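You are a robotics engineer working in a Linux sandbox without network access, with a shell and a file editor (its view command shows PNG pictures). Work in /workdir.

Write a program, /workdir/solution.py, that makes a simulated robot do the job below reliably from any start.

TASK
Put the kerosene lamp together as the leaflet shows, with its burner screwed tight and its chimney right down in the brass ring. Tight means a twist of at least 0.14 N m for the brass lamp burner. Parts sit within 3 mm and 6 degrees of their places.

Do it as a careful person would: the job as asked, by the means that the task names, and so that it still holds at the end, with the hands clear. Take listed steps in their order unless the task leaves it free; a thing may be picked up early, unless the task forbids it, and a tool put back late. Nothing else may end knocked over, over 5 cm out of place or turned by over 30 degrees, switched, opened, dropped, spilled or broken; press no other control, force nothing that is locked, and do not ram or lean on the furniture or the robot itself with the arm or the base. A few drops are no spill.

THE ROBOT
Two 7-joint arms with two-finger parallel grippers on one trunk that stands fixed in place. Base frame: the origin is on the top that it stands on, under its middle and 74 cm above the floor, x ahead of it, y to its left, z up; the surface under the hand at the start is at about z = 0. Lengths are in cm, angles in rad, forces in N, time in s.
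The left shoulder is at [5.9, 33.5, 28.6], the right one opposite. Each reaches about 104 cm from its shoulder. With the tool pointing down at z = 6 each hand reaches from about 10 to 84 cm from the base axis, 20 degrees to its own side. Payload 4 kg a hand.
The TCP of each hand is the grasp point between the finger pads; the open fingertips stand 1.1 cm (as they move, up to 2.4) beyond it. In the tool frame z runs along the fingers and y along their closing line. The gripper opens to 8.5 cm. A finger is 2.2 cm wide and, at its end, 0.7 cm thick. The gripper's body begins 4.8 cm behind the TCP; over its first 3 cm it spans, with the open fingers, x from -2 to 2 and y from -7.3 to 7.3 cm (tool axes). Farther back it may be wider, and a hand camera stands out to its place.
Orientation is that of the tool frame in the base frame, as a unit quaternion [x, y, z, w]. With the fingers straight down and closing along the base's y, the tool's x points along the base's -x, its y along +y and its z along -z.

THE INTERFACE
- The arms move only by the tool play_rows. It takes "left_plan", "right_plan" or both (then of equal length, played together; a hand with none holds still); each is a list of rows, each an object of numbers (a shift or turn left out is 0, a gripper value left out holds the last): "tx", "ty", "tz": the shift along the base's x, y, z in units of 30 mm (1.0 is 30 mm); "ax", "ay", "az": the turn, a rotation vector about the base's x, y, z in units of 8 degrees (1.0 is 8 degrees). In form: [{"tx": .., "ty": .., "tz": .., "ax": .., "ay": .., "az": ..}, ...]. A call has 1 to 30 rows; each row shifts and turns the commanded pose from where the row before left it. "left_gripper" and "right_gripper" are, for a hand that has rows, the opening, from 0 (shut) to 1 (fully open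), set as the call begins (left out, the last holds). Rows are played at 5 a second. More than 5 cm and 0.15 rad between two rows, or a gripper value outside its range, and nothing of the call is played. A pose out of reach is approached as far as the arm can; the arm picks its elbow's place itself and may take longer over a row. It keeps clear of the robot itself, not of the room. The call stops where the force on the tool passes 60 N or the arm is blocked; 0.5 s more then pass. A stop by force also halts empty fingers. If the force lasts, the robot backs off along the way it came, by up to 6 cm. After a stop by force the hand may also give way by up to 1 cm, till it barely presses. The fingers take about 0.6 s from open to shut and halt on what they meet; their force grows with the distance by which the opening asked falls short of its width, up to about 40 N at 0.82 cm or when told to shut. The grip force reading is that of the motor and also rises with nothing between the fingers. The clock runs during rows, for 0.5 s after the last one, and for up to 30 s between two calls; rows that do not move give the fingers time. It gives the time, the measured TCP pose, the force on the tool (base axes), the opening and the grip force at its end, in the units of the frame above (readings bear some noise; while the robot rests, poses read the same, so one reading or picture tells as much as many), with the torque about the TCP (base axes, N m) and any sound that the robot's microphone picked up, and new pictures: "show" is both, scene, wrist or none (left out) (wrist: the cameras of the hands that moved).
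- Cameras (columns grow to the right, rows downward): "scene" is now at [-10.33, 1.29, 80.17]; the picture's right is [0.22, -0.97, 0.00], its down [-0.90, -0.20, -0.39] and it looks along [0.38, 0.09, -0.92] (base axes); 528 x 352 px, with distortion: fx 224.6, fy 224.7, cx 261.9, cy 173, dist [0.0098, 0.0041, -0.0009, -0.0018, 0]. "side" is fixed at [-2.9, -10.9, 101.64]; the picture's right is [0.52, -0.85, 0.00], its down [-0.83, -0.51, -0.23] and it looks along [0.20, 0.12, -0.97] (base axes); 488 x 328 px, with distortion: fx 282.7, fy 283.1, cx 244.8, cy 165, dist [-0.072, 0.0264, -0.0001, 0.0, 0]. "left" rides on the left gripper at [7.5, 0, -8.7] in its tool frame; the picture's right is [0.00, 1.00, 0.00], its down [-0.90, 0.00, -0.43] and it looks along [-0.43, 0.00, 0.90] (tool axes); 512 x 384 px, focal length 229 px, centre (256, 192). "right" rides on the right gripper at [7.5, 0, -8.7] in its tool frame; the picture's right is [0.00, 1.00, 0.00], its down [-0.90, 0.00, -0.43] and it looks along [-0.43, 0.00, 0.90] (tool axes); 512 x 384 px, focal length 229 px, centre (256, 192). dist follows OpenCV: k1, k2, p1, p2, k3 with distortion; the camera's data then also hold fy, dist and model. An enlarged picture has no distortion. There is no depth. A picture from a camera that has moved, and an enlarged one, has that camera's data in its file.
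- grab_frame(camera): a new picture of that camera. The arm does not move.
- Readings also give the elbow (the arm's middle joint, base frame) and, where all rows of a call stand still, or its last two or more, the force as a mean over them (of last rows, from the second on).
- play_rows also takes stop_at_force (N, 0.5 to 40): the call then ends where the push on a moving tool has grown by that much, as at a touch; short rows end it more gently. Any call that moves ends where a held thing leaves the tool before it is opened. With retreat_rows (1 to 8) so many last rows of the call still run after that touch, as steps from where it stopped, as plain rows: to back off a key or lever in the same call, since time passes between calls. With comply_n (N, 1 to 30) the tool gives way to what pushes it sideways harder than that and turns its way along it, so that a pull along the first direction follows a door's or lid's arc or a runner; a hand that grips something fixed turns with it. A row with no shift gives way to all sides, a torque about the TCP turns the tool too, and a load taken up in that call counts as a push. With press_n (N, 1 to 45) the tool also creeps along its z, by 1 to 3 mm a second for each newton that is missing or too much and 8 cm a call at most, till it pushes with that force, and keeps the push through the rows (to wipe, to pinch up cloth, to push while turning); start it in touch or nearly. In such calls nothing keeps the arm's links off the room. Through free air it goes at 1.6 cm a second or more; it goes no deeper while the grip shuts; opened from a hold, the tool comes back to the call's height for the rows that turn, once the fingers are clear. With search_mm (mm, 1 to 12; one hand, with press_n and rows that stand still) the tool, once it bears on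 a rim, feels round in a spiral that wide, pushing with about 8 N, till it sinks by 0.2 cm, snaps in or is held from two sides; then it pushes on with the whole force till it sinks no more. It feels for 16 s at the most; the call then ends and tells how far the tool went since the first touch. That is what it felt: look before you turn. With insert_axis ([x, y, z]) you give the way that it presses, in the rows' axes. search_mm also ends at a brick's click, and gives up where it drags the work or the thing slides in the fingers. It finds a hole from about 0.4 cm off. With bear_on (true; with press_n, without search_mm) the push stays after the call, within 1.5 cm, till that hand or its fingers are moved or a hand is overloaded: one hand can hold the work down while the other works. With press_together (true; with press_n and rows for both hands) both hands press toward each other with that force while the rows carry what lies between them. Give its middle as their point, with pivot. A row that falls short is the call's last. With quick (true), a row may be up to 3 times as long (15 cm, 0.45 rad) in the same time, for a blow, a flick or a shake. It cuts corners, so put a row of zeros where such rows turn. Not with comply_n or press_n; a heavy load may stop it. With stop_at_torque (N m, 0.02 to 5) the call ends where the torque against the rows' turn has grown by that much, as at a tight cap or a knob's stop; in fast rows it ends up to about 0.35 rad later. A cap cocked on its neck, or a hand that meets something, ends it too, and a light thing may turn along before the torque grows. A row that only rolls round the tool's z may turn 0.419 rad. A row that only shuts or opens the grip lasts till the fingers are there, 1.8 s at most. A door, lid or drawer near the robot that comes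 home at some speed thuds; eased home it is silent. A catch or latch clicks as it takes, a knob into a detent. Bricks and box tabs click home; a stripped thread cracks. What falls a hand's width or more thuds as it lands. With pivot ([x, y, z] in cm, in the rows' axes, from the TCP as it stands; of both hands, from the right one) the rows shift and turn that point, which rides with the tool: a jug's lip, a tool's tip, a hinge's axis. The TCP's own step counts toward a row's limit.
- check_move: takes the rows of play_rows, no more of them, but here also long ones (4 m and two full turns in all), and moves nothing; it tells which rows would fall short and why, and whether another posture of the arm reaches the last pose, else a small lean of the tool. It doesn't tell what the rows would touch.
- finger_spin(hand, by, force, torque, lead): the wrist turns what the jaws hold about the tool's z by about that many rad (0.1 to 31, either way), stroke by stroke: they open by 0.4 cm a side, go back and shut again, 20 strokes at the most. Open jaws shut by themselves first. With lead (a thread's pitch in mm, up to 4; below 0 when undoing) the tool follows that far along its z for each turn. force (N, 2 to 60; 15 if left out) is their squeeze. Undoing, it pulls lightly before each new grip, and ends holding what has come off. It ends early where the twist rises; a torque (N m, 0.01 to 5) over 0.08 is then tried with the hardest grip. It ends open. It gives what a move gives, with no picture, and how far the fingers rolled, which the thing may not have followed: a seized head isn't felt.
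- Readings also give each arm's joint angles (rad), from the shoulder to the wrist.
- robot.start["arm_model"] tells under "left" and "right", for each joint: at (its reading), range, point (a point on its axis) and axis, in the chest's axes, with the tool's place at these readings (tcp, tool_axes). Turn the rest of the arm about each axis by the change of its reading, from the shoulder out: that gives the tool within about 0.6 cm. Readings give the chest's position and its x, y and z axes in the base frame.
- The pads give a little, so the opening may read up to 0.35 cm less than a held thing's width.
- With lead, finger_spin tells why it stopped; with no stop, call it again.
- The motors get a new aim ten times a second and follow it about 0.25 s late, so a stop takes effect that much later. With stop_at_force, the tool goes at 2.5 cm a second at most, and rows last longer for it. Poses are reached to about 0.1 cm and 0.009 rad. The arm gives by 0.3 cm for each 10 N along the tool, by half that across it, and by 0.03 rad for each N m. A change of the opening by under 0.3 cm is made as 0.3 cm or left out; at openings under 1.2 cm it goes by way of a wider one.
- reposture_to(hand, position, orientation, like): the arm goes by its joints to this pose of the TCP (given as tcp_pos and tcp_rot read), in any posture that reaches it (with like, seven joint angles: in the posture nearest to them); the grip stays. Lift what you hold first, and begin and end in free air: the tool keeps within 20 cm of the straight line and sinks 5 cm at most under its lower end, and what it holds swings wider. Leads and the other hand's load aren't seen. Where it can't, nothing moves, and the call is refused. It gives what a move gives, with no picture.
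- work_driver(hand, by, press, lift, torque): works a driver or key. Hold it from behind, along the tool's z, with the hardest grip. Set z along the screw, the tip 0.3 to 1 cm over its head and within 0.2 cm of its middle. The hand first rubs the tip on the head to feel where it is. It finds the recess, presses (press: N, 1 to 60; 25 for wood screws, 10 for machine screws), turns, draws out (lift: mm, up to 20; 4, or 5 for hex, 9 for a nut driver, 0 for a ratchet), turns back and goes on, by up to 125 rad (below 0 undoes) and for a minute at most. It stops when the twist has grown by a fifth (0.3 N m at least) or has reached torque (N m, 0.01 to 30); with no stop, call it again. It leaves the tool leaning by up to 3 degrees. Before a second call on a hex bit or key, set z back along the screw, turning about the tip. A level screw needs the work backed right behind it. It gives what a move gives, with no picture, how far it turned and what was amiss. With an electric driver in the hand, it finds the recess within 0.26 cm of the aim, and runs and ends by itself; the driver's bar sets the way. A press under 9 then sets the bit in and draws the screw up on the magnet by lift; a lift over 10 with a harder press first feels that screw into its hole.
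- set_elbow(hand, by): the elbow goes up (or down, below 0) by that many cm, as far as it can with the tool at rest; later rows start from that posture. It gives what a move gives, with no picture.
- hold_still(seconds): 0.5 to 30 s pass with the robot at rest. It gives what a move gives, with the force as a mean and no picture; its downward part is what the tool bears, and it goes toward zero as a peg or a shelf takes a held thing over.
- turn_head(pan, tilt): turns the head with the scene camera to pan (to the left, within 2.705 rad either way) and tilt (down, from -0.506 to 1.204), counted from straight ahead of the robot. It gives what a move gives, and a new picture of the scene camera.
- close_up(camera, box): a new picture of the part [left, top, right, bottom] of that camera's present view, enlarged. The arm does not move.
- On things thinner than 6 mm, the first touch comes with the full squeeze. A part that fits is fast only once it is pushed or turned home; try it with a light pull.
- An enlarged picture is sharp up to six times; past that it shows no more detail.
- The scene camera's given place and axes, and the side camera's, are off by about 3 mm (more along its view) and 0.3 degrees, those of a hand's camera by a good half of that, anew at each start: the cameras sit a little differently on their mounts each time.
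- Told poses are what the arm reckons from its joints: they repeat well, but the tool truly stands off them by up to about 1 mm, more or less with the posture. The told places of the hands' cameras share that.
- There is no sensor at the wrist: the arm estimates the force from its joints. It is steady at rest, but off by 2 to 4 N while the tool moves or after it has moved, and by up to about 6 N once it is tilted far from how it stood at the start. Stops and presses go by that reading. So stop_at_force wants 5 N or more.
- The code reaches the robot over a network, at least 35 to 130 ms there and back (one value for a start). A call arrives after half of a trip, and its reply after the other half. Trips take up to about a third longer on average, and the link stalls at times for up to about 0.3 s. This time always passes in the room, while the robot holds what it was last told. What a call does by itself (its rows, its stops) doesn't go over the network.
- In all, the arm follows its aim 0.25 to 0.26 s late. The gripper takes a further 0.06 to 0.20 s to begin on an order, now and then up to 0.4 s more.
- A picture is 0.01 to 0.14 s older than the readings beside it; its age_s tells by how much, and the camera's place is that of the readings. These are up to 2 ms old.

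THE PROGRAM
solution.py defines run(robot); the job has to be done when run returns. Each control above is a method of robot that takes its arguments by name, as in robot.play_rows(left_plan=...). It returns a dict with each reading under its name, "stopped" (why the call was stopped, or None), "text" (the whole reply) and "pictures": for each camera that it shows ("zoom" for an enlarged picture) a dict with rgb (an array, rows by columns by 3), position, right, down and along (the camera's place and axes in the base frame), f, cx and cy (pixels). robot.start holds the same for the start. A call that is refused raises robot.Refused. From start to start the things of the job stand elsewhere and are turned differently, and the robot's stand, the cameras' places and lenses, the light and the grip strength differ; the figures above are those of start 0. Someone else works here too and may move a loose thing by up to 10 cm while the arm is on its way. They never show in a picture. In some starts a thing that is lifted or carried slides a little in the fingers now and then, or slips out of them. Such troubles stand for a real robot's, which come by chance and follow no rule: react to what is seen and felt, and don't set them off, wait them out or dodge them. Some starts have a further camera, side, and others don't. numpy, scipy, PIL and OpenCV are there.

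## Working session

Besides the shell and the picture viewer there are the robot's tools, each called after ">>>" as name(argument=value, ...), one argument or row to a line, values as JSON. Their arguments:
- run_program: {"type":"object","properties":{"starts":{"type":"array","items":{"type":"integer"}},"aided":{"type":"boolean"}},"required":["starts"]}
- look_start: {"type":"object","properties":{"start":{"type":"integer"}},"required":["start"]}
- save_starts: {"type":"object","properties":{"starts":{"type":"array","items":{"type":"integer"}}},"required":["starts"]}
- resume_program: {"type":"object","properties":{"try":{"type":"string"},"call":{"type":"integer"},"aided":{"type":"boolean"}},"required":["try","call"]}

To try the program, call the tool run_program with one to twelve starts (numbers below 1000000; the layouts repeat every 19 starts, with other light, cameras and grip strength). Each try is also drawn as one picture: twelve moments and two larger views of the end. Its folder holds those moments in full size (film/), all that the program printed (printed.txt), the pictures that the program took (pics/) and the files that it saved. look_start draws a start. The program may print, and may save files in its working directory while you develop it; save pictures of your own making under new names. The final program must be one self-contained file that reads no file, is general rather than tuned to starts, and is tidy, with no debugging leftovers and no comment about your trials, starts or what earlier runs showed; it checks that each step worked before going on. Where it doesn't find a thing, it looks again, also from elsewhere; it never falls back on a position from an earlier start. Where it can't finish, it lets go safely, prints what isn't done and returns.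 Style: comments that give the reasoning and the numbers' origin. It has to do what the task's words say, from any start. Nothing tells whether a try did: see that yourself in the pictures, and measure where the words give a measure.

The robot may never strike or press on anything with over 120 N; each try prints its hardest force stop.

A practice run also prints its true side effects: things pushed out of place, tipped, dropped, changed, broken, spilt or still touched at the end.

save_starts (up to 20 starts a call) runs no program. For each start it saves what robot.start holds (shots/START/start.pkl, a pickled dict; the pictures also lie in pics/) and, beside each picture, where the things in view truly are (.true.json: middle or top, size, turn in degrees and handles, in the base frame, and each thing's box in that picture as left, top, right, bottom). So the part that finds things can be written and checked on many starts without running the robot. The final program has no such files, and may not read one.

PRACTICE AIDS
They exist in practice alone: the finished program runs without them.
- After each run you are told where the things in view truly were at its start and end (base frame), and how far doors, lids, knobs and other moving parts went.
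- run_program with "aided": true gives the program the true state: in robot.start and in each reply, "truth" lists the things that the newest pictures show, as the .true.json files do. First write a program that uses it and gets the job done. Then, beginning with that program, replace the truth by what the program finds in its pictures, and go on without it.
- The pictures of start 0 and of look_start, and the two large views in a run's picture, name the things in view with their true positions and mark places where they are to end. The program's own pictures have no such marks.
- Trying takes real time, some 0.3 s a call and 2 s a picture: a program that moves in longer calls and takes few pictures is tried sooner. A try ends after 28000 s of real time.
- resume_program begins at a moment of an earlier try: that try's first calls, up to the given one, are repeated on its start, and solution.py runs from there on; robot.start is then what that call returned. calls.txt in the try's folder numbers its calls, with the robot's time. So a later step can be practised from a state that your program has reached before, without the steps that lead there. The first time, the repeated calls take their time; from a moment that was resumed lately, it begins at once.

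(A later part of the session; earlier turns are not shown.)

```bash
cd /workdir && cat dev/p2_body.py dev/p3a_fit.py
```

```text
# ---------------------------------------------------------------- moving

STILL = (np.zeros(3), np.zeros(3))


def eased(leg):
    """Poses along leg(s), s from 0 to 1, that start and end gently and keep to the rows' limits."""
    tcp, axes = leg(np.linspace(0, 1, 21))
    shift = np.linalg.norm(np.diff(tcp, axis=0), axis=1).max() * 20
    angle = Rotation.from_matrix(axes[1:] @ np.swapaxes(axes[:-1], 1, 2)).magnitude().max() * 20
    if shift < 0.01 and angle < 0.001:
        return []
    # Mid-way the easing runs at 1.5 times its mean pace; a row may be 5 cm and 0.15 rad at most.
    s = np.linspace(0, 1, int(np.ceil(1.5 * max(shift / 4.2, angle / 0.135))) + 2)[1:]
    return list(zip(*leg(s * s * (3 - 2 * s))))


def straight(tcp, axes, new_tcp, new_axes):
    """A leg along a straight line, with the shortest turn."""
    turning = Slerp([0, 1], Rotation.from_matrix([axes, new_axes]))
    return lambda s: (tcp + np.outer(s, new_tcp - tcp), turning(s).as_matrix())


class Body:
    """The robot's controls and its latest readings."""

    def __init__(self, robot, world):
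        self.robot, self.world = robot, world
        self.now = dict(robot.start)

    def call(self, control, **arguments):
        try:
            reply = getattr(self.robot, control)(**arguments)
        except self.robot.Refused as refusal:
            raise Trouble(f"{control} was refused: {refusal}") from refusal
        self.now.update(reply)
        return reply

    def pose(self, hand):
        return np.array(self.now[hand + "_tcp_pos"]), Rotation.from_quat(self.now[hand + "_tcp_rot"]).as_matrix()

    def gap(self, hand):
        return self.now[hand + "_finger_gap"]

    def joints(self, hand):
        return np.array(self.now[hand + "_joint angles"])

    def play(self, hand, steps, opening=None, **options):
        """Play steps of (shift, rotation vector); returns why they were stopped, or None."""
        if opening is not None:
            options[hand + "_gripper"] = float(opening / 8.5)
        rows = [dict(zip(("tx", "ty", "tz", "ax", "ay", "az"), map(float, [*shift / 3, *spin / np.radians(8)])))
                for shift, spin in steps]
        for first in range(0, len(rows), 30):
            stopped = self.call("play_rows", **{hand + "_plan": rows[first:first + 30]}, **options)["stopped"]
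            if stopped:
                return stopped
        return None

    def follow(self, hand, poses, **options):
        """Go through the poses from where the tool is read to be, which also takes up its sag."""
        poses = [self.pose(hand)] + poses
        return self.play(hand, [(b[0] - a[0], turn_between(a[1], b[1])) for a, b in zip(poses, poses[1:])], **options)

    def run(self, hand, legs, opening=None):
        """Follow legs through free air, and make sure of arriving."""
        poses = [pose for leg in legs for pose in eased(leg)]
        if not poses:
            return
        stopped = self.follow(hand, poses, opening=opening)
        tcp, axes = self.pose(hand)
        short = np.linalg.norm(poses[-1][0] - tcp) + 10 * np.linalg.norm(turn_between(axes, poses[-1][1]))
        if stopped or short > 1.5:
            raise Trouble(f"the {hand} hand stopped on its way: {stopped or 'out of reach'}")

    def move(self, hand, *places, axes=None):
        """Go in straight lines through these places."""
        poses = [self.pose(hand)]
        poses += [(place, poses[0][1] if axes is None else axes) for place in places]
        self.run(hand, [straight(*a, *b) for a, b in zip(poses, poses[1:])])

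    def rise(self, hand, height):
        tcp = self.pose(hand)[0]
        if tcp[2] < height - 0.2:
            self.move(hand, np.append(tcp[:2], height))

    def feel(self, hand, shift, pace=0.3):
        """Shift the tool by pace cm a row until it touches something; tells whether it did."""
        count = int(np.ceil(np.linalg.norm(shift) / pace))
        # The force reading is off by up to 4 N in motion, so 7 N is the least that is sure.
        stopped = self.play(hand, [(shift / count, np.zeros(3))] * count, stop_at_force=7)
        if stopped and "left the tool" in stopped:
            raise Trouble(stopped)
        return bool(stopped)

    def roll(self, hand, angle):
        """Turn an upright tool on the spot; such rows may be 0.42 rad each."""
        count = int(abs(angle) / 0.35) + 1
        if abs(angle) > 0.01 and (stopped := self.play(hand, [(np.zeros(3), UP * angle / count)] * count)):
            raise Trouble(f"the {hand} hand can't turn: {stopped}")

    def jaws(self, hand, opening):
        """Set the opening in cm, and wait for the fingers."""
        self.play(hand, [STILL], opening)

    def arc(self, hand, tcp, axes, new_tcp, new_axes, bulge):
        """A leg round the shoulder that turns the way the wrist's stop allows."""
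        arm = self.world.arms[hand]
        out = np.array([tcp, new_tcp])[:, :2] - arm.shoulder[:2]
        radius, bearing = np.linalg.norm(out, axis=1), np.arctan2(out[:, 1], out[:, 0])
        swing = bearing[1] - bearing[0]
        roll = (arm.posture(new_tcp, new_axes)[0][6] - self.joints(hand)[6]) * arm.sign[6]
        yaw = heading(axes), heading(new_axes)
        spin = swing - roll + wrap(yaw[1] - yaw[0] - swing + roll)
        leaning = Slerp([0, 1], Rotation.from_matrix([turn(UP, -yaw[0]) @ axes, turn(UP, -yaw[1]) @ new_axes]))

        def leg(s):
            r = np.interp(s, [0, 1], radius) + bulge * np.sin(np.pi * s)
            way = bearing[0] + s * swing
            places = np.c_[arm.shoulder[0] + r * np.cos(way), arm.shoulder[1] + r * np.sin(way),
                           np.interp(s, [0, 1], [tcp[2], new_tcp[2]])]
            return places, turn(UP, yaw[0] + s * spin) @ leaning(s).as_matrix()
        return leg

    def whole_arm(self, hand, joints):
        """Spheres that cover an arm from its shoulder on."""
        arm = self.world.arms[hand]
        centres, radii = arm.spheres(joints, 8.5)
        upper = arm.shoulder + np.linspace(0, 1, 6)[:, None] * (centres[..., -1:, :] - arm.shoulder)
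        return np.concatenate([centres, upper], -2), np.append(radii, [6.0] * 6)

    def between_arms(self, hand, joints, other_joints):
        """The least distance between this arm, in any of these postures, and the other one."""
        centres, radii = self.whole_arm(hand, joints)
        others, other_radii = self.whole_arm(other(hand), other_joints)
        apart = np.linalg.norm(centres[..., None, :] - others, axis=-1) - radii[:, None] - other_radii
        return apart.min()

    def route(self, hand, tcp, axes, load=None):
        """The lowest and most direct legs to a pose that leave room; load is a part that is held."""
        arm, (start, start_axes) = self.world.arms[hand], self.pose(hand)
        found = []
        for height, bulge in [(h, b) for h in (0, 26, 34, 42, 48) for b in (0, 7, -7, 14, -14)]:
            first, last = [np.append(p[:2], max(p[2], height)) for p in (start, tcp)]
            legs = (straight(start, start_axes, first, start_axes),
                    self.arc(hand, first, start_axes, last, axes, bulge), straight(last, axes, tcp, axes))
            places, turns = map(np.concatenate, zip(*[way(np.linspace(0, 1, n)) for way, n in zip(legs, (6, 30, 6))]))
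            joints, room = arm.posture(places, turns)
            free = self.world.clearance(hand, joints, self.gap(hand))
            if load:
                hanging = places[:, None] - np.outer(np.linspace(0, load.tips + 2.5, 5), UP)
                free = np.minimum(free, self.world.distance(hanging).min(1) - load.radius + 2.5)
            # Neither end can be changed, so they set what is asked of the way between them.
            lack = min(4.0, free[0], free[-1]) - free.min() + 50 * (min(0.03, room[0]) - min(0.03, room.min()))
            found.append((max(lack, 0.3) + 0.01 * (height + 1.5 * abs(bulge)), free.min(), legs, joints))
            if found[-1][0] <= 0.3:
                break
        _, free, legs, joints = min(found, key=lambda way: way[0])
        if free < -0.5:
            raise Trouble(f"the {hand} hand has no free way")
        return legs, joints

    def travel(self, hand, tcp, axes, load=None, opening=None, ask_room=True):
        """Go to a pose over the things, with the other arm out of the way."""
        legs, joints = self.route(hand, tcp, axes, load)
        if ask_room:
            self.make_room(hand, joints)
        self.run(hand, legs, opening)

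    def parking(self, hand, bearing, radius=31.0):
        """A pose well over the leaflet, with the wrist at mid-roll and the camera on the outside."""
        place = self.world.arms[hand].shoulder + radius * np.array([np.cos(bearing), np.sin(bearing), 0])
        return np.append(place[:2], 42.0), tool_axes(bearing + np.pi)

    def park_choices(self, hand):
        """Parking poses that are safe, each with its joint angles."""
        for bearing in np.arange(-1.6, 1.61, 0.2):
            for radius in (27.0, 35.0, 45.0):
                pose = self.parking(hand, bearing, radius)
                joints = self.world.arms[hand].posture(*pose)[0]
                # Past the table's edge there may be a wall; the camera stands out by 10.6 cm.
                if self.world.over_table(pose[0]) > 8 and self.world.clearance(hand, joints, 8.5) > 3:
                    yield pose, joints

    def park(self, hand, bearing=0.0):
        """Take an empty hand up, as nearly as may be at this bearing from its shoulder."""
        swing = bearing * self.world.arms[hand].sign[0]
        pose, joints = min(self.park_choices(hand), key=lambda choice: abs(choice[1][0] - swing) + abs(choice[1][1]))
        self.travel(hand, *pose)
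        # The arm drifts from the planned posture as it works. Here the upper arm stands upright,
        # so it turns back on the spot.
        if abs(self.joints(hand)[2]) > 0.4:
            with suppress(Trouble):  # if it is refused, the drifted posture will do
                self.call("reposture_to", hand=hand, position=pose[0].tolist(), like=joints.tolist(),
                          orientation=Rotation.from_matrix(pose[1]).as_quat().tolist())

    def make_room(self, hand, joints):
        """Swing the other arm aside if this one would come near it in any of these postures."""
        idle = other(hand)
        present = self.between_arms(hand, joints, self.joints(idle))
        if present > 6:
            return
        choices = [(self.between_arms(hand, joints, parked), parked, pose) for pose, parked in self.park_choices(idle)]
        apart, _, pose = max(choices, key=lambda choice: min(choice[0], 14.0) - abs(choice[1][0]))
        if apart > present + 1:
            self.travel(idle, *pose, ask_room=False)


# ---------------------------------------------------------------- fitting shapes to pictures

@dataclass
class Camera:
    """A pinhole camera; the rows of axes are the picture's right, down and along."""
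    origin: np.ndarray
    axes: np.ndarray
    f: float
    centre: np.ndarray
    size: np.ndarray

    @staticmethod
    def of(picture, shrink=1.0):
        return Camera(np.array(picture["position"], float),
                      np.array([picture["right"], picture["down"], picture["along"]], float), picture["f"] * shrink,
                      np.array([picture["cx"], picture["cy"]]) * shrink - 0.5,
                      np.round(np.array(picture["rgb"].shape[1::-1]) * shrink).astype(int))

    def project(self, points):
        local = (points - self.origin) @ self.axes.T
        return self.centre + self.f * local[..., :2] / np.maximum(local[..., 2:], 0.1)

    def rays(self, pixels):
        flat = (pixels - self.centre) / self.f
        return np.concatenate([flat, np.ones_like(flat[..., :1])], -1) @ self.axes

    def at_height(self, pixels, height):
        rays = self.rays(pixels)
        return self.origin + rays * (height - self.origin[2]) / np.minimum(rays[..., 2:], -0.01)

    def put(self, pose, height, pixel):
        """The pose, shifted level until the point at this height on its axis shows at the pixel."""
        point = pose.at(height)
        return Pose(pose.foot + self.at_height(pixel, point[2]) - point, pose.axis)

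    def scale(self, point):
        """Pixels to a cm at this point."""
        return self.f / max((point - self.origin) @ self.axes[2], 1.0)

    def shows(self, pixels):
        return ((pixels >= 2) & (pixels < self.size - 3)).all(-1)


class View(Camera):
    """An enlarged picture, which has no distortion, with its edges."""

    def __init__(self, picture, shrink=1.0):
        super().__init__(**vars(Camera.of(picture, shrink)))
        self.picture = picture
        self.rgb = cv2.resize(picture["rgb"].astype(np.float32), None, fx=shrink, fy=shrink,
                              interpolation=cv2.INTER_AREA)
        # Square roots even out the grain, and give an edge in the shade nearly its full worth.
        smooth = cv2.GaussianBlur(np.sqrt(self.rgb + 4), (0, 0), max(1.2 * shrink, 0.8))
        dx, dy = (cv2.Sobel(smooth, -1, *order, scale=1 / 8) for order in ((1, 0), (0, 1)))
        xx, xy, yy = (dx * dx).sum(2), (dx * dy).sum(2), (dy * dy).sum(2)
        self.tensor = np.dstack([xx, xy, yy])
        # For each of 8 directions, how surely an edge runs through each pixel, from 0 to 1.
        # An edge counts as it stands out from the grain and from the clutter round it.
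        whole = np.sqrt(xx + yy) + 1e-6
        worth = np.minimum(whole / (cv2.GaussianBlur(whole, (0, 0), 2.5) + 2 * np.median(whole) + 0.02), 1)
        self.edges = [worth * ((xx * np.cos(a) ** 2 + xy * np.sin(2 * a) + yy * np.sin(a) ** 2) / whole ** 2) ** 3
                      for a in np.arange(8, dtype=np.float32) * np.pi / 8]

    def coarse(self, point):
        """The same picture at 10 pixels to a cm, where a rough guess at a pose still fits."""
        return View(self.picture, min(10 / self.scale(point), 1.0))

    def trace(self, points, tangents):
        """The pixels of points on edges, and the unit normals of those edges in the picture."""
        pixels = self.project(points)
        along = unit(self.project(points + 0.01 * tangents) - pixels)
        return pixels, along[:, ::-1] * [1, -1]

    def nearest_edges(self, pixels, normals, reach):
        """How far along each normal the best edge lies, in pixels, and how sure it is, from 0 to 1."""
        steps = np.arange(-np.ceil(reach) - 1, np.ceil(reach) + 2)
        lines = (pixels[:, None] + steps[:, None] * normals[:, None]).astype(np.float32)
        xx, xy, yy = np.moveaxis(cv2.remap(self.tensor, lines, None, cv2.INTER_LINEAR), -1, 0)
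        x, y = normals[:, :1], normals[:, 1:]
        across, whole = np.sqrt(np.maximum(xx * x * x + 2 * xy * x * y + yy * y * y, 0)), np.sqrt(xx + yy) + 1e-6
        before, at, after = across[:, :-2], across[:, 1:-1], across[:, 2:]
        # The grain has gradients of about 0.05; an edge has to be a peak, and run the right way.
        sure = at ** 2 / (at ** 2 + 0.12 ** 2) * (at / whole[:, 1:-1]) ** 6 * ((at >= before) & (at > after))
        pick = np.arange(len(pixels)), (sure * np.exp(-(steps[1:-1] / reach) ** 2)).argmax(1)
        between = 0.5 * (before - after)[pick] / np.minimum((before - 2 * at + after)[pick], -1e-6)
        return steps[1:-1][pick[1]] + np.clip(between, -0.5, 0.5), sure[pick] * self.shows(pixels)


class Shape:
    """A part as the circles and outlines that a camera can see of it."""
    CELL = 0.02

    def __init__(self, part, height=0.0, stack=()):
        """The part's foot is at this height; stack holds pairs of a part that may hide it, and its height."""
        corners, shown = part.profile[:, :2] + [0, height], part.profile[:, 2] > 0
        self.circles = corners[shown]
        self.walls = [corners[i:i + 2] for i in np.nonzero(shown[:-1] | shown[1:])[0]
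                      if corners[i + 1, 1] > corners[i, 1] + 0.25]
        self.radius, self.middle = self.circles[:, 0].max(), self.circles[:, 1].mean()
        section = np.zeros((1300, 260), np.uint8)
        for each, z in [(part, height), *stack]:
            cv2.fillPoly(section, [np.round((each.profile[:, :2] + [0, z + 0.1]) / self.CELL).astype(np.int32)], 1)
        self.section = cv2.erode(section, np.ones((5, 5)))  # so that an edge doesn't hide itself

    def edges(self, eye, pose, spacing):
        """Points on the edges that are in sight of eye, and their tangents."""
        height = (eye - pose.foot) @ pose.axis
        out = eye - pose.at(height) + 1e-4 * np.cross(pose.axis, [0.6, 0.8, 0.1])
        frame, away = np.array([unit(out), np.cross(pose.axis, unit(out)), pose.axis]), np.linalg.norm(out)
        rows = []  # radius, angle and height; the tangent outward, round and up
        for r, z in self.circles:
            count = int(2 * np.pi * r / spacing) + 4
            rows += [(r, (i + 0.5) * 2 * np.pi / count, z, 0, 1, 0) for i in range(count)]
        for (r, z), high in self.walls:
            dr, dz = high - (r, z)
            cosine = (r + dr / dz * (height - z)) / away  # where the line of sight grazes the wall
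            if abs(cosine) < 0.98:
                count = int(np.hypot(dr, dz) * away / np.hypot(away, height - z) / spacing) + 1
                rows += [(r + s * dr, side * np.arccos(cosine), z + s * dz, dr, 0, dz)
                         for s in np.arange(0.5, count) / count for side in (-1, 1)]
        r, angle, z, dr, around, dz = np.array(rows).T
        cos, sin = np.cos(angle), np.sin(angle)
        points, tangents = np.c_[r * cos, r * sin, z], np.c_[dr * cos - around * sin, dr * sin + around * cos, dz]
        path = points[:, None] + unit([away, 0, height] - points)[:, None] * np.linspace(0.22, 2.8, 56)[:, None] ** 2
        cells = np.stack([path[..., 2] + 0.1, np.hypot(path[..., 0], path[..., 1])], -1) / self.CELL
        row, column = np.moveaxis(np.clip(cells.astype(int), 0, np.subtract(self.section.shape, 1)), -1, 0)
        seen = ~self.section[row, column].any(1)
        seen[seen.argmax()] = True  # never none at all
        return pose.foot + points[seen] @ frame, unit(tangents[seen]) @ frame


def slide(view, shape, guess, reach):
    """Slide the shape's edges over the picture, by up to reach cm; the best pose at the same height."""
    scale = view.scale(guess.at(shape.middle))
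    points, tangents = shape.edges(view.origin, guess, 4 / scale)
    pixels, normals = view.trace(points, tangents)
    span = int(reach * scale) + 1
    votes = np.zeros((2 * span + 1, 2 * span + 1), np.float32)
    directions = np.round(np.arctan2(normals[:, 1], normals[:, 0]) * 8 / np.pi).astype(int) % 8
    for (u, v), direction in zip((np.round(pixels).astype(int) - span).tolist(), directions):
        window = view.edges[direction][max(v, 0):max(v + 2 * span + 1, 0), max(u, 0):max(u + 2 * span + 1, 0)]
        votes[max(-v, 0):, max(-u, 0):][:window.shape[0], :window.shape[1]] += window
    _, best, _, shift = cv2.minMaxLoc(votes)
    middle = points.mean(0)
    moved = view.at_height(view.project(middle) + shift - span, middle[2]) - middle
    return Pose(guess.foot + moved, guess.axis, best / len(points))


def refine(view, shape, pose, rise, tilt):
    """Draw the shape onto the picture's edges; rise and tilt say how far it may be off in those."""
    scale = view.scale(pose.at(shape.middle))
    slack, off = np.array([9, 9, rise, tilt, tilt, tilt]), np.zeros(6)
    for reach in (0.14, 0.11, 0.08, 0.06, 0.05, 0.04, 0.04, 0.04):
        reach = max(reach * scale, 2.0)
        points, tangents = shape.edges(view.origin, pose, 5 / scale)
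        pixels, normals = view.trace(points, tangents)
        miss, sure = view.nearest_edges(pixels, normals, reach)
        middle = points.mean(0)
        # How each edge moves along its normal with a shift, and with a turn about the middle.
        sway = np.stack([((view.project(points + 0.01 * e) - pixels) * normals).sum(1) * 100 for e in np.eye(3)], 1)
        sway = np.c_[sway, np.cross(points - middle, sway)]
        step = np.zeros(6)
        for _ in range(4):
            # Neighbouring points err together, so all of them count as about 30 of 0.01 cm each.
            weight = sure / (1 + ((miss - sway @ step) / (0.4 * reach)) ** 2) ** 2
            weight *= 30 / len(points) / (0.01 * scale + 0.3) ** 2
            step = np.linalg.solve((sway.T * weight) @ sway + np.diag(slack ** -2.0),
                                   (sway.T * weight) @ miss - off / slack ** 2)
        turning = Rotation.from_rotvec(step[3:]).as_matrix()
        pose, off = Pose(middle + turning @ (pose.foot - middle) + step[:3], turning @ pose.axis), off + step
    pose.score = (sure / (1 + ((miss - sway @ step) / (0.6 * reach)) ** 4)).mean()
    return pose


def best_first(poses):
    return sorted(poses, key=lambda pose: -pose.score)


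def fit(view, shape, guess, reach, rise, tilt):
    """The best pose within reach cm of the guess, across the line of sight."""
    sight = guess.at(shape.middle) - view.origin
    # A thin rim has two edges, and a shape of slightly the wrong size settles on the wrong one.
    # So start from several depths, each 0.07 cm larger in radius than the next.
    step = sight * 0.07 / shape.radius
    count = int(1.5 * rise / np.linalg.norm(step) + 0.5)
    starts = [slide(view, shape, Pose(guess.foot + step * i, guess.axis), reach) for i in range(-count, count + 1)]
    return best_first(refine(view, shape, start, rise, tilt) for start in best_first(starts)[:3])[0]


def identify(view, shape, guesses, reach, rise):
    """Of several ways that a shape may lie, the one that fits best."""
    coarse = view.coarse(guesses[0].at(shape.middle))
    rough = best_first(slide(coarse, shape, guess, reach) for guess in guesses)[:8]
    rough = best_first(refine(coarse, shape, pose, rise, 0.15) for pose in rough)[:5]
    return best_first(fit(view, shape, pose, 0.3, rise, 0.1) for pose in rough)[0]


def search(view, shape, ways, mask):
    """Likely poses of a shape that lies in one of the ways, going by the edges within a mask."""
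    view, found = copy(view), []
    view.edges = [edges * mask for edges in view.edges]
    # The shape looks much the same over 8 degrees of view, so slide it within cells of that size.
    columns, rows = (np.linspace(0, n, int(n / (0.14 * view.f)) + 2).astype(int) for n in view.size)
    for left, right in zip(columns, columns[1:]):
        for top, bottom in zip(rows, rows[1:]):
            pixel = np.array([left + right, top + bottom]) / 2
            guesses = [view.put(way, shape.middle, pixel) for way in ways]
            scale = view.scale(guesses[0].at(shape.middle))
            # Under 5 pixels to a cm is too coarse, and under 1 cm2 of mask too little.
            if scale > 5 and mask[top:bottom, left:right].sum() > scale ** 2:
                found += best_first(slide(view, shape, guess, 0.077 * view.f / scale) for guess in guesses)[:5]
    return found
```

```bash
cd /workdir && cat dev/p3b_eyes.py
```

```text
# ---------------------------------------------------------------- looking

SURE = 0.42                  # a part that is there bears out 0.5 to 0.9 of its edges, clutter under 0.4
CERTAIN = 0.58               # of a shape that may lie any way, clutter can bear out up to 0.55
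# Large and distinct parts are sought first, so that small shapes aren't fitted to their details.
SOUGHT = (BASE, RING, CHIMNEY, DOME, BURNER, WICK)
IN_FRONT = np.mgrid[10:34:2, -24:25:2, 0:1].reshape(3, -1).T  # places that are mostly bare table


def table_mask(view, bare=IN_FRONT):
    """The pixels that have the hue which the table has at most of these places."""
    hue = np.log(cv2.GaussianBlur(view.rgb, (0, 0), 0.8) + 8)
    hue -= hue.mean(2, keepdims=True)
    u, v = view.project(bare).astype(int).T
    table = np.median(hue[v, u], axis=0)
    return np.linalg.norm(hue - table, axis=2) < 0.4 * np.linalg.norm(table)


def table_outline(view):
    mask = cv2.morphologyEx(table_mask(view).astype(np.uint8), cv2.MORPH_OPEN, np.ones((5, 5)))
    _, labels, stats, _ = cv2.connectedComponentsWithStats(mask)
    areas = stats[:, cv2.CC_STAT_AREA] * (np.arange(len(stats)) > 0)
    if areas.max() < 0.05 * mask.size:
        raise Trouble("the table can't be made out")
    # The arms may cut the table into several patches.
    pixels = np.argwhere((areas > 0.03 * areas.max())[labels])[:, ::-1]
    return cv2.convexHull(view.at_height(pixels, 0.0)[:, :2].astype(np.float32))


def leaflet_pose(view):
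    """The pose at which the board's border has table just outside it and none inside, or None."""
    mask = cv2.GaussianBlur(table_mask(view).astype(np.float32), (0, 0), 1.0)

    def border(inset):
        """Points along the lower edge, and up both sides as far as table lies behind them."""
        across = np.r_[np.linspace(-19, 19, 16), np.repeat([-1, 1], 6) * (LEAFLET[0] - inset)]
        up = np.r_[[inset] * 16, np.tile(np.linspace(2, 13, 6), 2)]
        return np.c_[up * np.sin(LEAFLET_LEAN), across, up * np.cos(LEAFLET_LEAN)]

    def best(poses, inset):
        points = np.r_[border(-inset), border(inset)] @ np.swapaxes(turn(UP, poses[:, 2]), 1, 2)
        u, v = np.moveaxis(view.project(points + poses[:, None] * [1, 1, 0]), -1, 0)
        around, within = np.split(ndimage.map_coordinates(mask, [v, u], order=1), 2, axis=1)
        scores = (around * (1 - within)).mean(1)
        return poses[scores.argmax()], scores.max()

    pose, _ = best(np.mgrid[12:76:2.0, -60:61:2.0, -1.4:1.41:0.1].reshape(3, -1).T, 2.0)
    pose, score = best(pose + np.mgrid[-3:3.1:0.4, -3:3.1:0.4, -0.14:0.15:0.02].reshape(3, -1).T, 0.7)
    return pose if score > 0.4 else None


def lies(part):
    """The ways that a part may come to rest: on each broad face of its hull, turned every way."""
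    corners = part.profile[:, :2]
    hull = cv2.convexHull(np.r_[corners, corners * [-1, 1]].astype(np.float32))[:, 0].astype(float)
    for a, b in zip(hull, np.roll(hull, -1, axis=0)):
        out, up = unit(np.array([b[1] - a[1], a[0] - b[0]]))
        if out > -0.01 and np.linalg.norm(b - a) > max(1.0, 0.2 * part.height):
            # From one heading to the next, its ends move by 0.45 cm.
            count = int(2 * np.pi * out * max(part.radius, part.height / 2) / 0.45) + 1
            for axis in turn(UP, np.arange(count) * 2 * np.pi / count) @ [out, 0, -up]:
                yield Pose(UP * (a @ [out, up]), axis)


class Eyes:
    """Finds and measures things, and keeps the world up to date."""

    def __init__(self, body, world):
        self.body, self.world = body, world
        self.mounts = {}         # each hand's camera, in its tool frame
        for hand in HANDS:
            camera, (tcp, axes) = Camera.of(body.robot.start["pictures"][hand]), body.pose(hand)
            self.mounts[hand] = replace(camera, origin=(camera.origin - tcp) @ axes, axes=camera.axes @ axes)
        # A camera sits up to 0.4 cm off its told place. What it sees of things at known heights
        # shows by how much; this is kept in the tool frame, with the number of such looks.
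        self.error = {hand: np.zeros(3) for hand in HANDS}
        self.looks = dict.fromkeys(HANDS, 0)
        # Tilted fully down, the head sees the whole table.
        self.head = Camera.of(body.call("turn_head", pan=0.0, tilt=1.2)["pictures"]["scene"])
        self.touched = set()     # parts that may lie any way

    def camera(self, name):
        if name == "scene":
            return self.head
        mount, (tcp, axes) = self.mounts[name], self.body.pose(name)
        return replace(mount, origin=tcp + axes @ mount.origin, axes=mount.axes @ axes.T)

    def picture(self, name, corner, size):
        box = np.round([*corner, *(corner + size)]).astype(int).tolist()
        picture = self.body.call("close_up", camera=name, box=box)["pictures"]["zoom"]
        error = self.body.pose(name)[1] @ self.error[name] if name in HANDS else np.zeros(3)
        return View({**picture, "position": picture["position"] - error})

    def zoom(self, name, point, half):
        """A picture that shows half cm round the point, enlarged up to six times."""
        camera = self.camera(name)
        size = camera.size * np.clip(2 * half * camera.scale(point) / camera.size[1], 1 / 6, 1)
        return self.picture(name, np.clip(camera.project(point) - size / 2, 0, camera.size - size), size)

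    def tiles(self, name):
        """Overlapping pictures of the table within reach, at about 8 pixels to a cm."""
        camera = self.camera(name)
        ground = np.mgrid[-10:71:5, -80:81:5, 0:1].reshape(3, -1).T
        pixels = camera.project(ground[[self.world.over_table(place) > 0 for place in ground]])
        pixels, size = pixels[camera.shows(pixels)], camera.size / np.ceil(8 * camera.origin[2] / camera.f - 0.2)
        if not len(pixels):
            return []
        low = np.clip(pixels.min(0) - 10, 0, camera.size - size)
        high = np.clip(pixels.max(0) + 10 - size, low, camera.size - size)
        columns, rows = (np.linspace(a, b, int(np.ceil((b - a) / (0.85 * n))) + 1) for a, b, n in zip(low, high, size))
        return [self.picture(name, np.array([u, v]), size) for u in columns for v in rows]

    def room(self):
        """Find the table's edges and the leaflet."""
        view = self.picture("scene", np.zeros(2), self.head.size)
        self.world.table, leaflet = table_outline(view), leaflet_pose(view)
        if leaflet is not None:
            self.world.leaflet = leaflet

    def shape(self, part, over=()):
        """The lamp is known by its widest brass part; over are further parts that may hide that."""
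        if part is not BASE:
            return Shape(part)
        widest = max(self.world.fitted.items(), key=lambda fitted: fitted[0].radius, default=(BASE, 0.0))
        return Shape(*widest, [*self.world.stack(), *over])

    def ways(self, part):
        """How a part may lie, each with its foot over the origin."""
        return [Pose(UP * part.rest, UP)] + (list(lies(part)) if part in self.touched else [])

    def examine(self, name, part, guess):
        """Fit a part to an enlarged picture of the place where it is thought to be."""
        shape, holder, touched = self.shape(part), self.world.holder, part in self.touched
        middle = guess.at(shape.middle if part is BASE else 0.6 * part.height)
        view = self.zoom(name, middle, shape.radius + (1.5 if part is BASE else 0.3 * part.height + 1.3 + touched))
        # A wick stands loosely in its hole; the others stand true.
        seen = fit(view, shape, guess, 1.4, 0.3, 0.05 if part is WICK or touched else 0.005)
        if touched and seen.score < 0.75:
            pixel, ways = view.project(guess.at(shape.middle)), self.ways(part)
            if holder is not None and to_holder(middle, holder) < 3:
                ways += [Pose(way.foot + UP * HOLDER[2], way.axis) for way in ways[1:]]
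            guesses = [view.put(way, shape.middle, pixel) for way in ways]
            seen = best_first([seen, identify(view, shape, guesses, 2.5, 0.4)])[0]
        if not touched and part is not WICK:
            seen = Pose(seen.at(shape.middle) - UP * shape.middle, UP, seen.score)
        return seen

    def record(self, part, pose):
        """Note a loose part's pose; a wick that is still in the holder places that too."""
        world = self.world
        if part not in self.touched:
            pose.foot[2] = part.rest
        elif abs(pose.bottom(part)) < 0.6:
            pose.foot[2] -= pose.bottom(part)
        world.pose[part] = pose
        world.lost.pop(part, None)
        if part is WICK and WICK not in self.touched:
            if BURNER in world.pose and BURNER not in self.touched:
                way = np.arctan2(*(pose.foot - world.pose[BURNER].foot)[1::-1])
            else:
                way = 0.0 if world.holder is None else world.holder[2]
            world.holder = np.append(pose.foot[:2] - HOLES / 2 * turn(UP, way)[:2, 0], way)

    def unexplained(self, view):
        """A mask of the pixels at and round things on the table that aren't accounted for."""
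        world, step = self.world, 12
        pixels = np.moveaxis(np.mgrid[step // 2:view.size[1] - 1:step, step // 2:view.size[0] - 1:step][::-1], 0, -1)
        ground = view.at_height(pixels, 0.0)
        sight = unit(ground - view.origin)
        rays = ground[..., None, :] - sight[..., None, :] * np.arange(0, 36, 1.5)[:, None]
        free = world.distance(rays, (HOLDER, HANDLE, *world.lost)).min(-1) > 0.3
        free &= np.apply_along_axis(world.over_table, -1, view.at_height(pixels, 2.0)) > 0
        for hand in HANDS:
            centres, radii = self.body.whole_arm(hand, self.body.joints(hand))
            ahead = sight @ (centres - view.origin).T
            free &= ((ahead < radii) | (((centres - view.origin) ** 2).sum(1) - ahead ** 2 > radii ** 2)).all(-1)
        if not free.any():
            return np.zeros(view.size[::-1], np.uint8)
        # The steel dome mirrors the table's hue, but is lighter or darker than what is round it.
        grey = view.rgb.mean(2).astype(np.uint8)
        things = ~table_mask(view, ground[free]) | (np.abs(np.log((grey + 8.0) / (cv2.medianBlur(grey, 51) + 8.0))) > 0.2)
        things = things * cv2.resize(free.astype(np.uint8), view.size.tolist())
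        # The joints between the table's planks are too thin to stay.
        return cv2.dilate(cv2.morphologyEx(things, cv2.MORPH_OPEN, np.ones((3, 3))), np.ones((9, 9)))

    def candidates(self, views, part):
        """The likeliest poses of a part in these pictures, no two at one place."""
        shape, found, chosen = self.shape(part), [], []
        for view in views:
            found += search(view, shape, self.ways(part), self.unexplained(view))
        if part is WICK and BURNER in self.world.pose and BURNER not in self.touched:
            burner = self.world.pose[BURNER].foot
            found = [pose for pose in found if abs(np.linalg.norm((pose.foot - burner)[:2]) - HOLES) < 1.5]
        for pose in best_first(found):
            if all(np.linalg.norm(pose.at(shape.middle) - old.at(shape.middle)) > 2.5 for old in chosen):
                chosen.append(pose)
        return [pose for pose in chosen[:4] if pose.score > 0.3]

    def find(self, parts, cameras):
        """Seek the parts with one camera after another; returns those that are still missing."""
        for name in cameras:
            views = None
            for part in (part for part in parts if part not in self.world.pose):
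                camera, old = self.camera(name), self.world.lost.get(part)
                in_view = old and camera.shows(camera.project(old.at(part.height / 2)))
                seen = [self.examine(name, part, old)] if in_view else []
                good = 0.7 if part in self.touched else 0.55
                if not seen or seen[0].score < good:
                    views = self.tiles(name) if views is None else views
                    for guess in self.candidates(views, part):
                        if not any(pose.score > good for pose in seen):
                            seen.append(self.examine(name, part, guess))
                if seen and best_first(seen)[0].score > (CERTAIN if part in self.touched else SURE):
                    self.record(part, best_first(seen)[0])
        return [part for part in parts if part not in self.world.pose]

    def confirm(self, hand, part):
        """Measure a loose part, or the lamp, from close by."""
        world, old = self.world, self.world.pose[part]
        seen = self.examine(hand, part, old)
        if seen.score < SURE + 0.08 * (part in self.touched):
            world.lose(part)
            if part is BURNER and WICK not in self.touched:  # the holder may have gone with it
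                world.lose(WICK)
            raise Trouble(f"the {part.name} isn't where it was")
        if part not in self.touched:
            self.looks[hand] += 1
            self.error[hand] += self.body.pose(hand)[1][2] * (seen.foot[2] - part.rest) / self.looks[hand]
        self.record(part, seen)
        if seen.axis @ old.axis < 0.9:
            raise Trouble(f"the {part.name} lies differently than it seemed")

    def held(self, hand, part, guess):
        """The pose of a part between the fingers."""
        shape = self.shape(part)
        view = self.zoom(hand, guess.at(0.6 * part.height), part.radius + 0.25 * part.height + 1.0)
        seen = fit(view, shape, guess, 0.7, 0.3, 0.04)
        if seen.score < 0.62:  # it may have slid, or swung about the closing line
            band, closing = guess.at(part.tips + BITE), self.body.pose(hand)[1][:, 1]
            guesses = [Pose(band + depth * unit(band - view.origin) + swing @ (guess.foot - band), swing @ guess.axis)
                       for depth in np.arange(-1.8, 1.9, 0.6) for swing in turn(closing, np.arange(-0.6, 0.61, 0.06))]
            seen = best_first([seen, identify(view, shape, guesses, 2.0, 0.4)])[0]
        return seen

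    def on_lamp(self, hand, shape):
        """A shape that belongs on the lamp's axis, fitted to a picture; and that picture."""
        lamp = self.world.pose[BASE]
        view = self.zoom(hand, lamp.at(shape.middle), shape.radius + 2.5)
        return fit(view, shape, lamp, 0.6, 0.3, 0.03), view

    def lamp_under(self, hand, part, height):
        """Whether the lamp is under a part that is held at this height; the fingers hide much of it."""
        return self.on_lamp(hand, self.shape(BASE, [(part, height)]))[0].score > 0.33

    def seated(self, hand, part):
        """Whether a part that was let go sits on its seat; if not, notes how it lies instead."""
        world, shape = self.world, Shape(part, part.seat, self.world.stack())
        lamp, (seen, view) = world.pose[BASE], self.on_lamp(hand, shape)

        def sits(pose):
            # A part that is caught on a rim stands 0.6 cm high or more, or leans by over 0.1 rad.
            off = pose.at(shape.middle) - lamp.at(shape.middle)
            return pose.score > SURE and abs(off[2]) < 0.4 and np.hypot(*off[:2]) < 0.7 and pose.tilt() < 0.07

        if not sits(seen) or seen.score < 0.6:
            axes = [UP] + [unit(axis) for tilt in (0.12, 0.25) for axis in turn(UP, YAWS[::2]) @ [tilt, 0, 1]]
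            guesses = [Pose(lamp.at(part.seat + up) - axis * part.seat, axis) for up in (0, 0.7, 1.4) for axis in axes]
            seen = best_first([seen, identify(view, shape, guesses, 1.5, 0.4)])[0]
        if sits(seen):
            return True
        (world.pose if seen.score > CERTAIN else world.lost)[part] = Pose(seen.at(part.seat), seen.axis)
        return False
```

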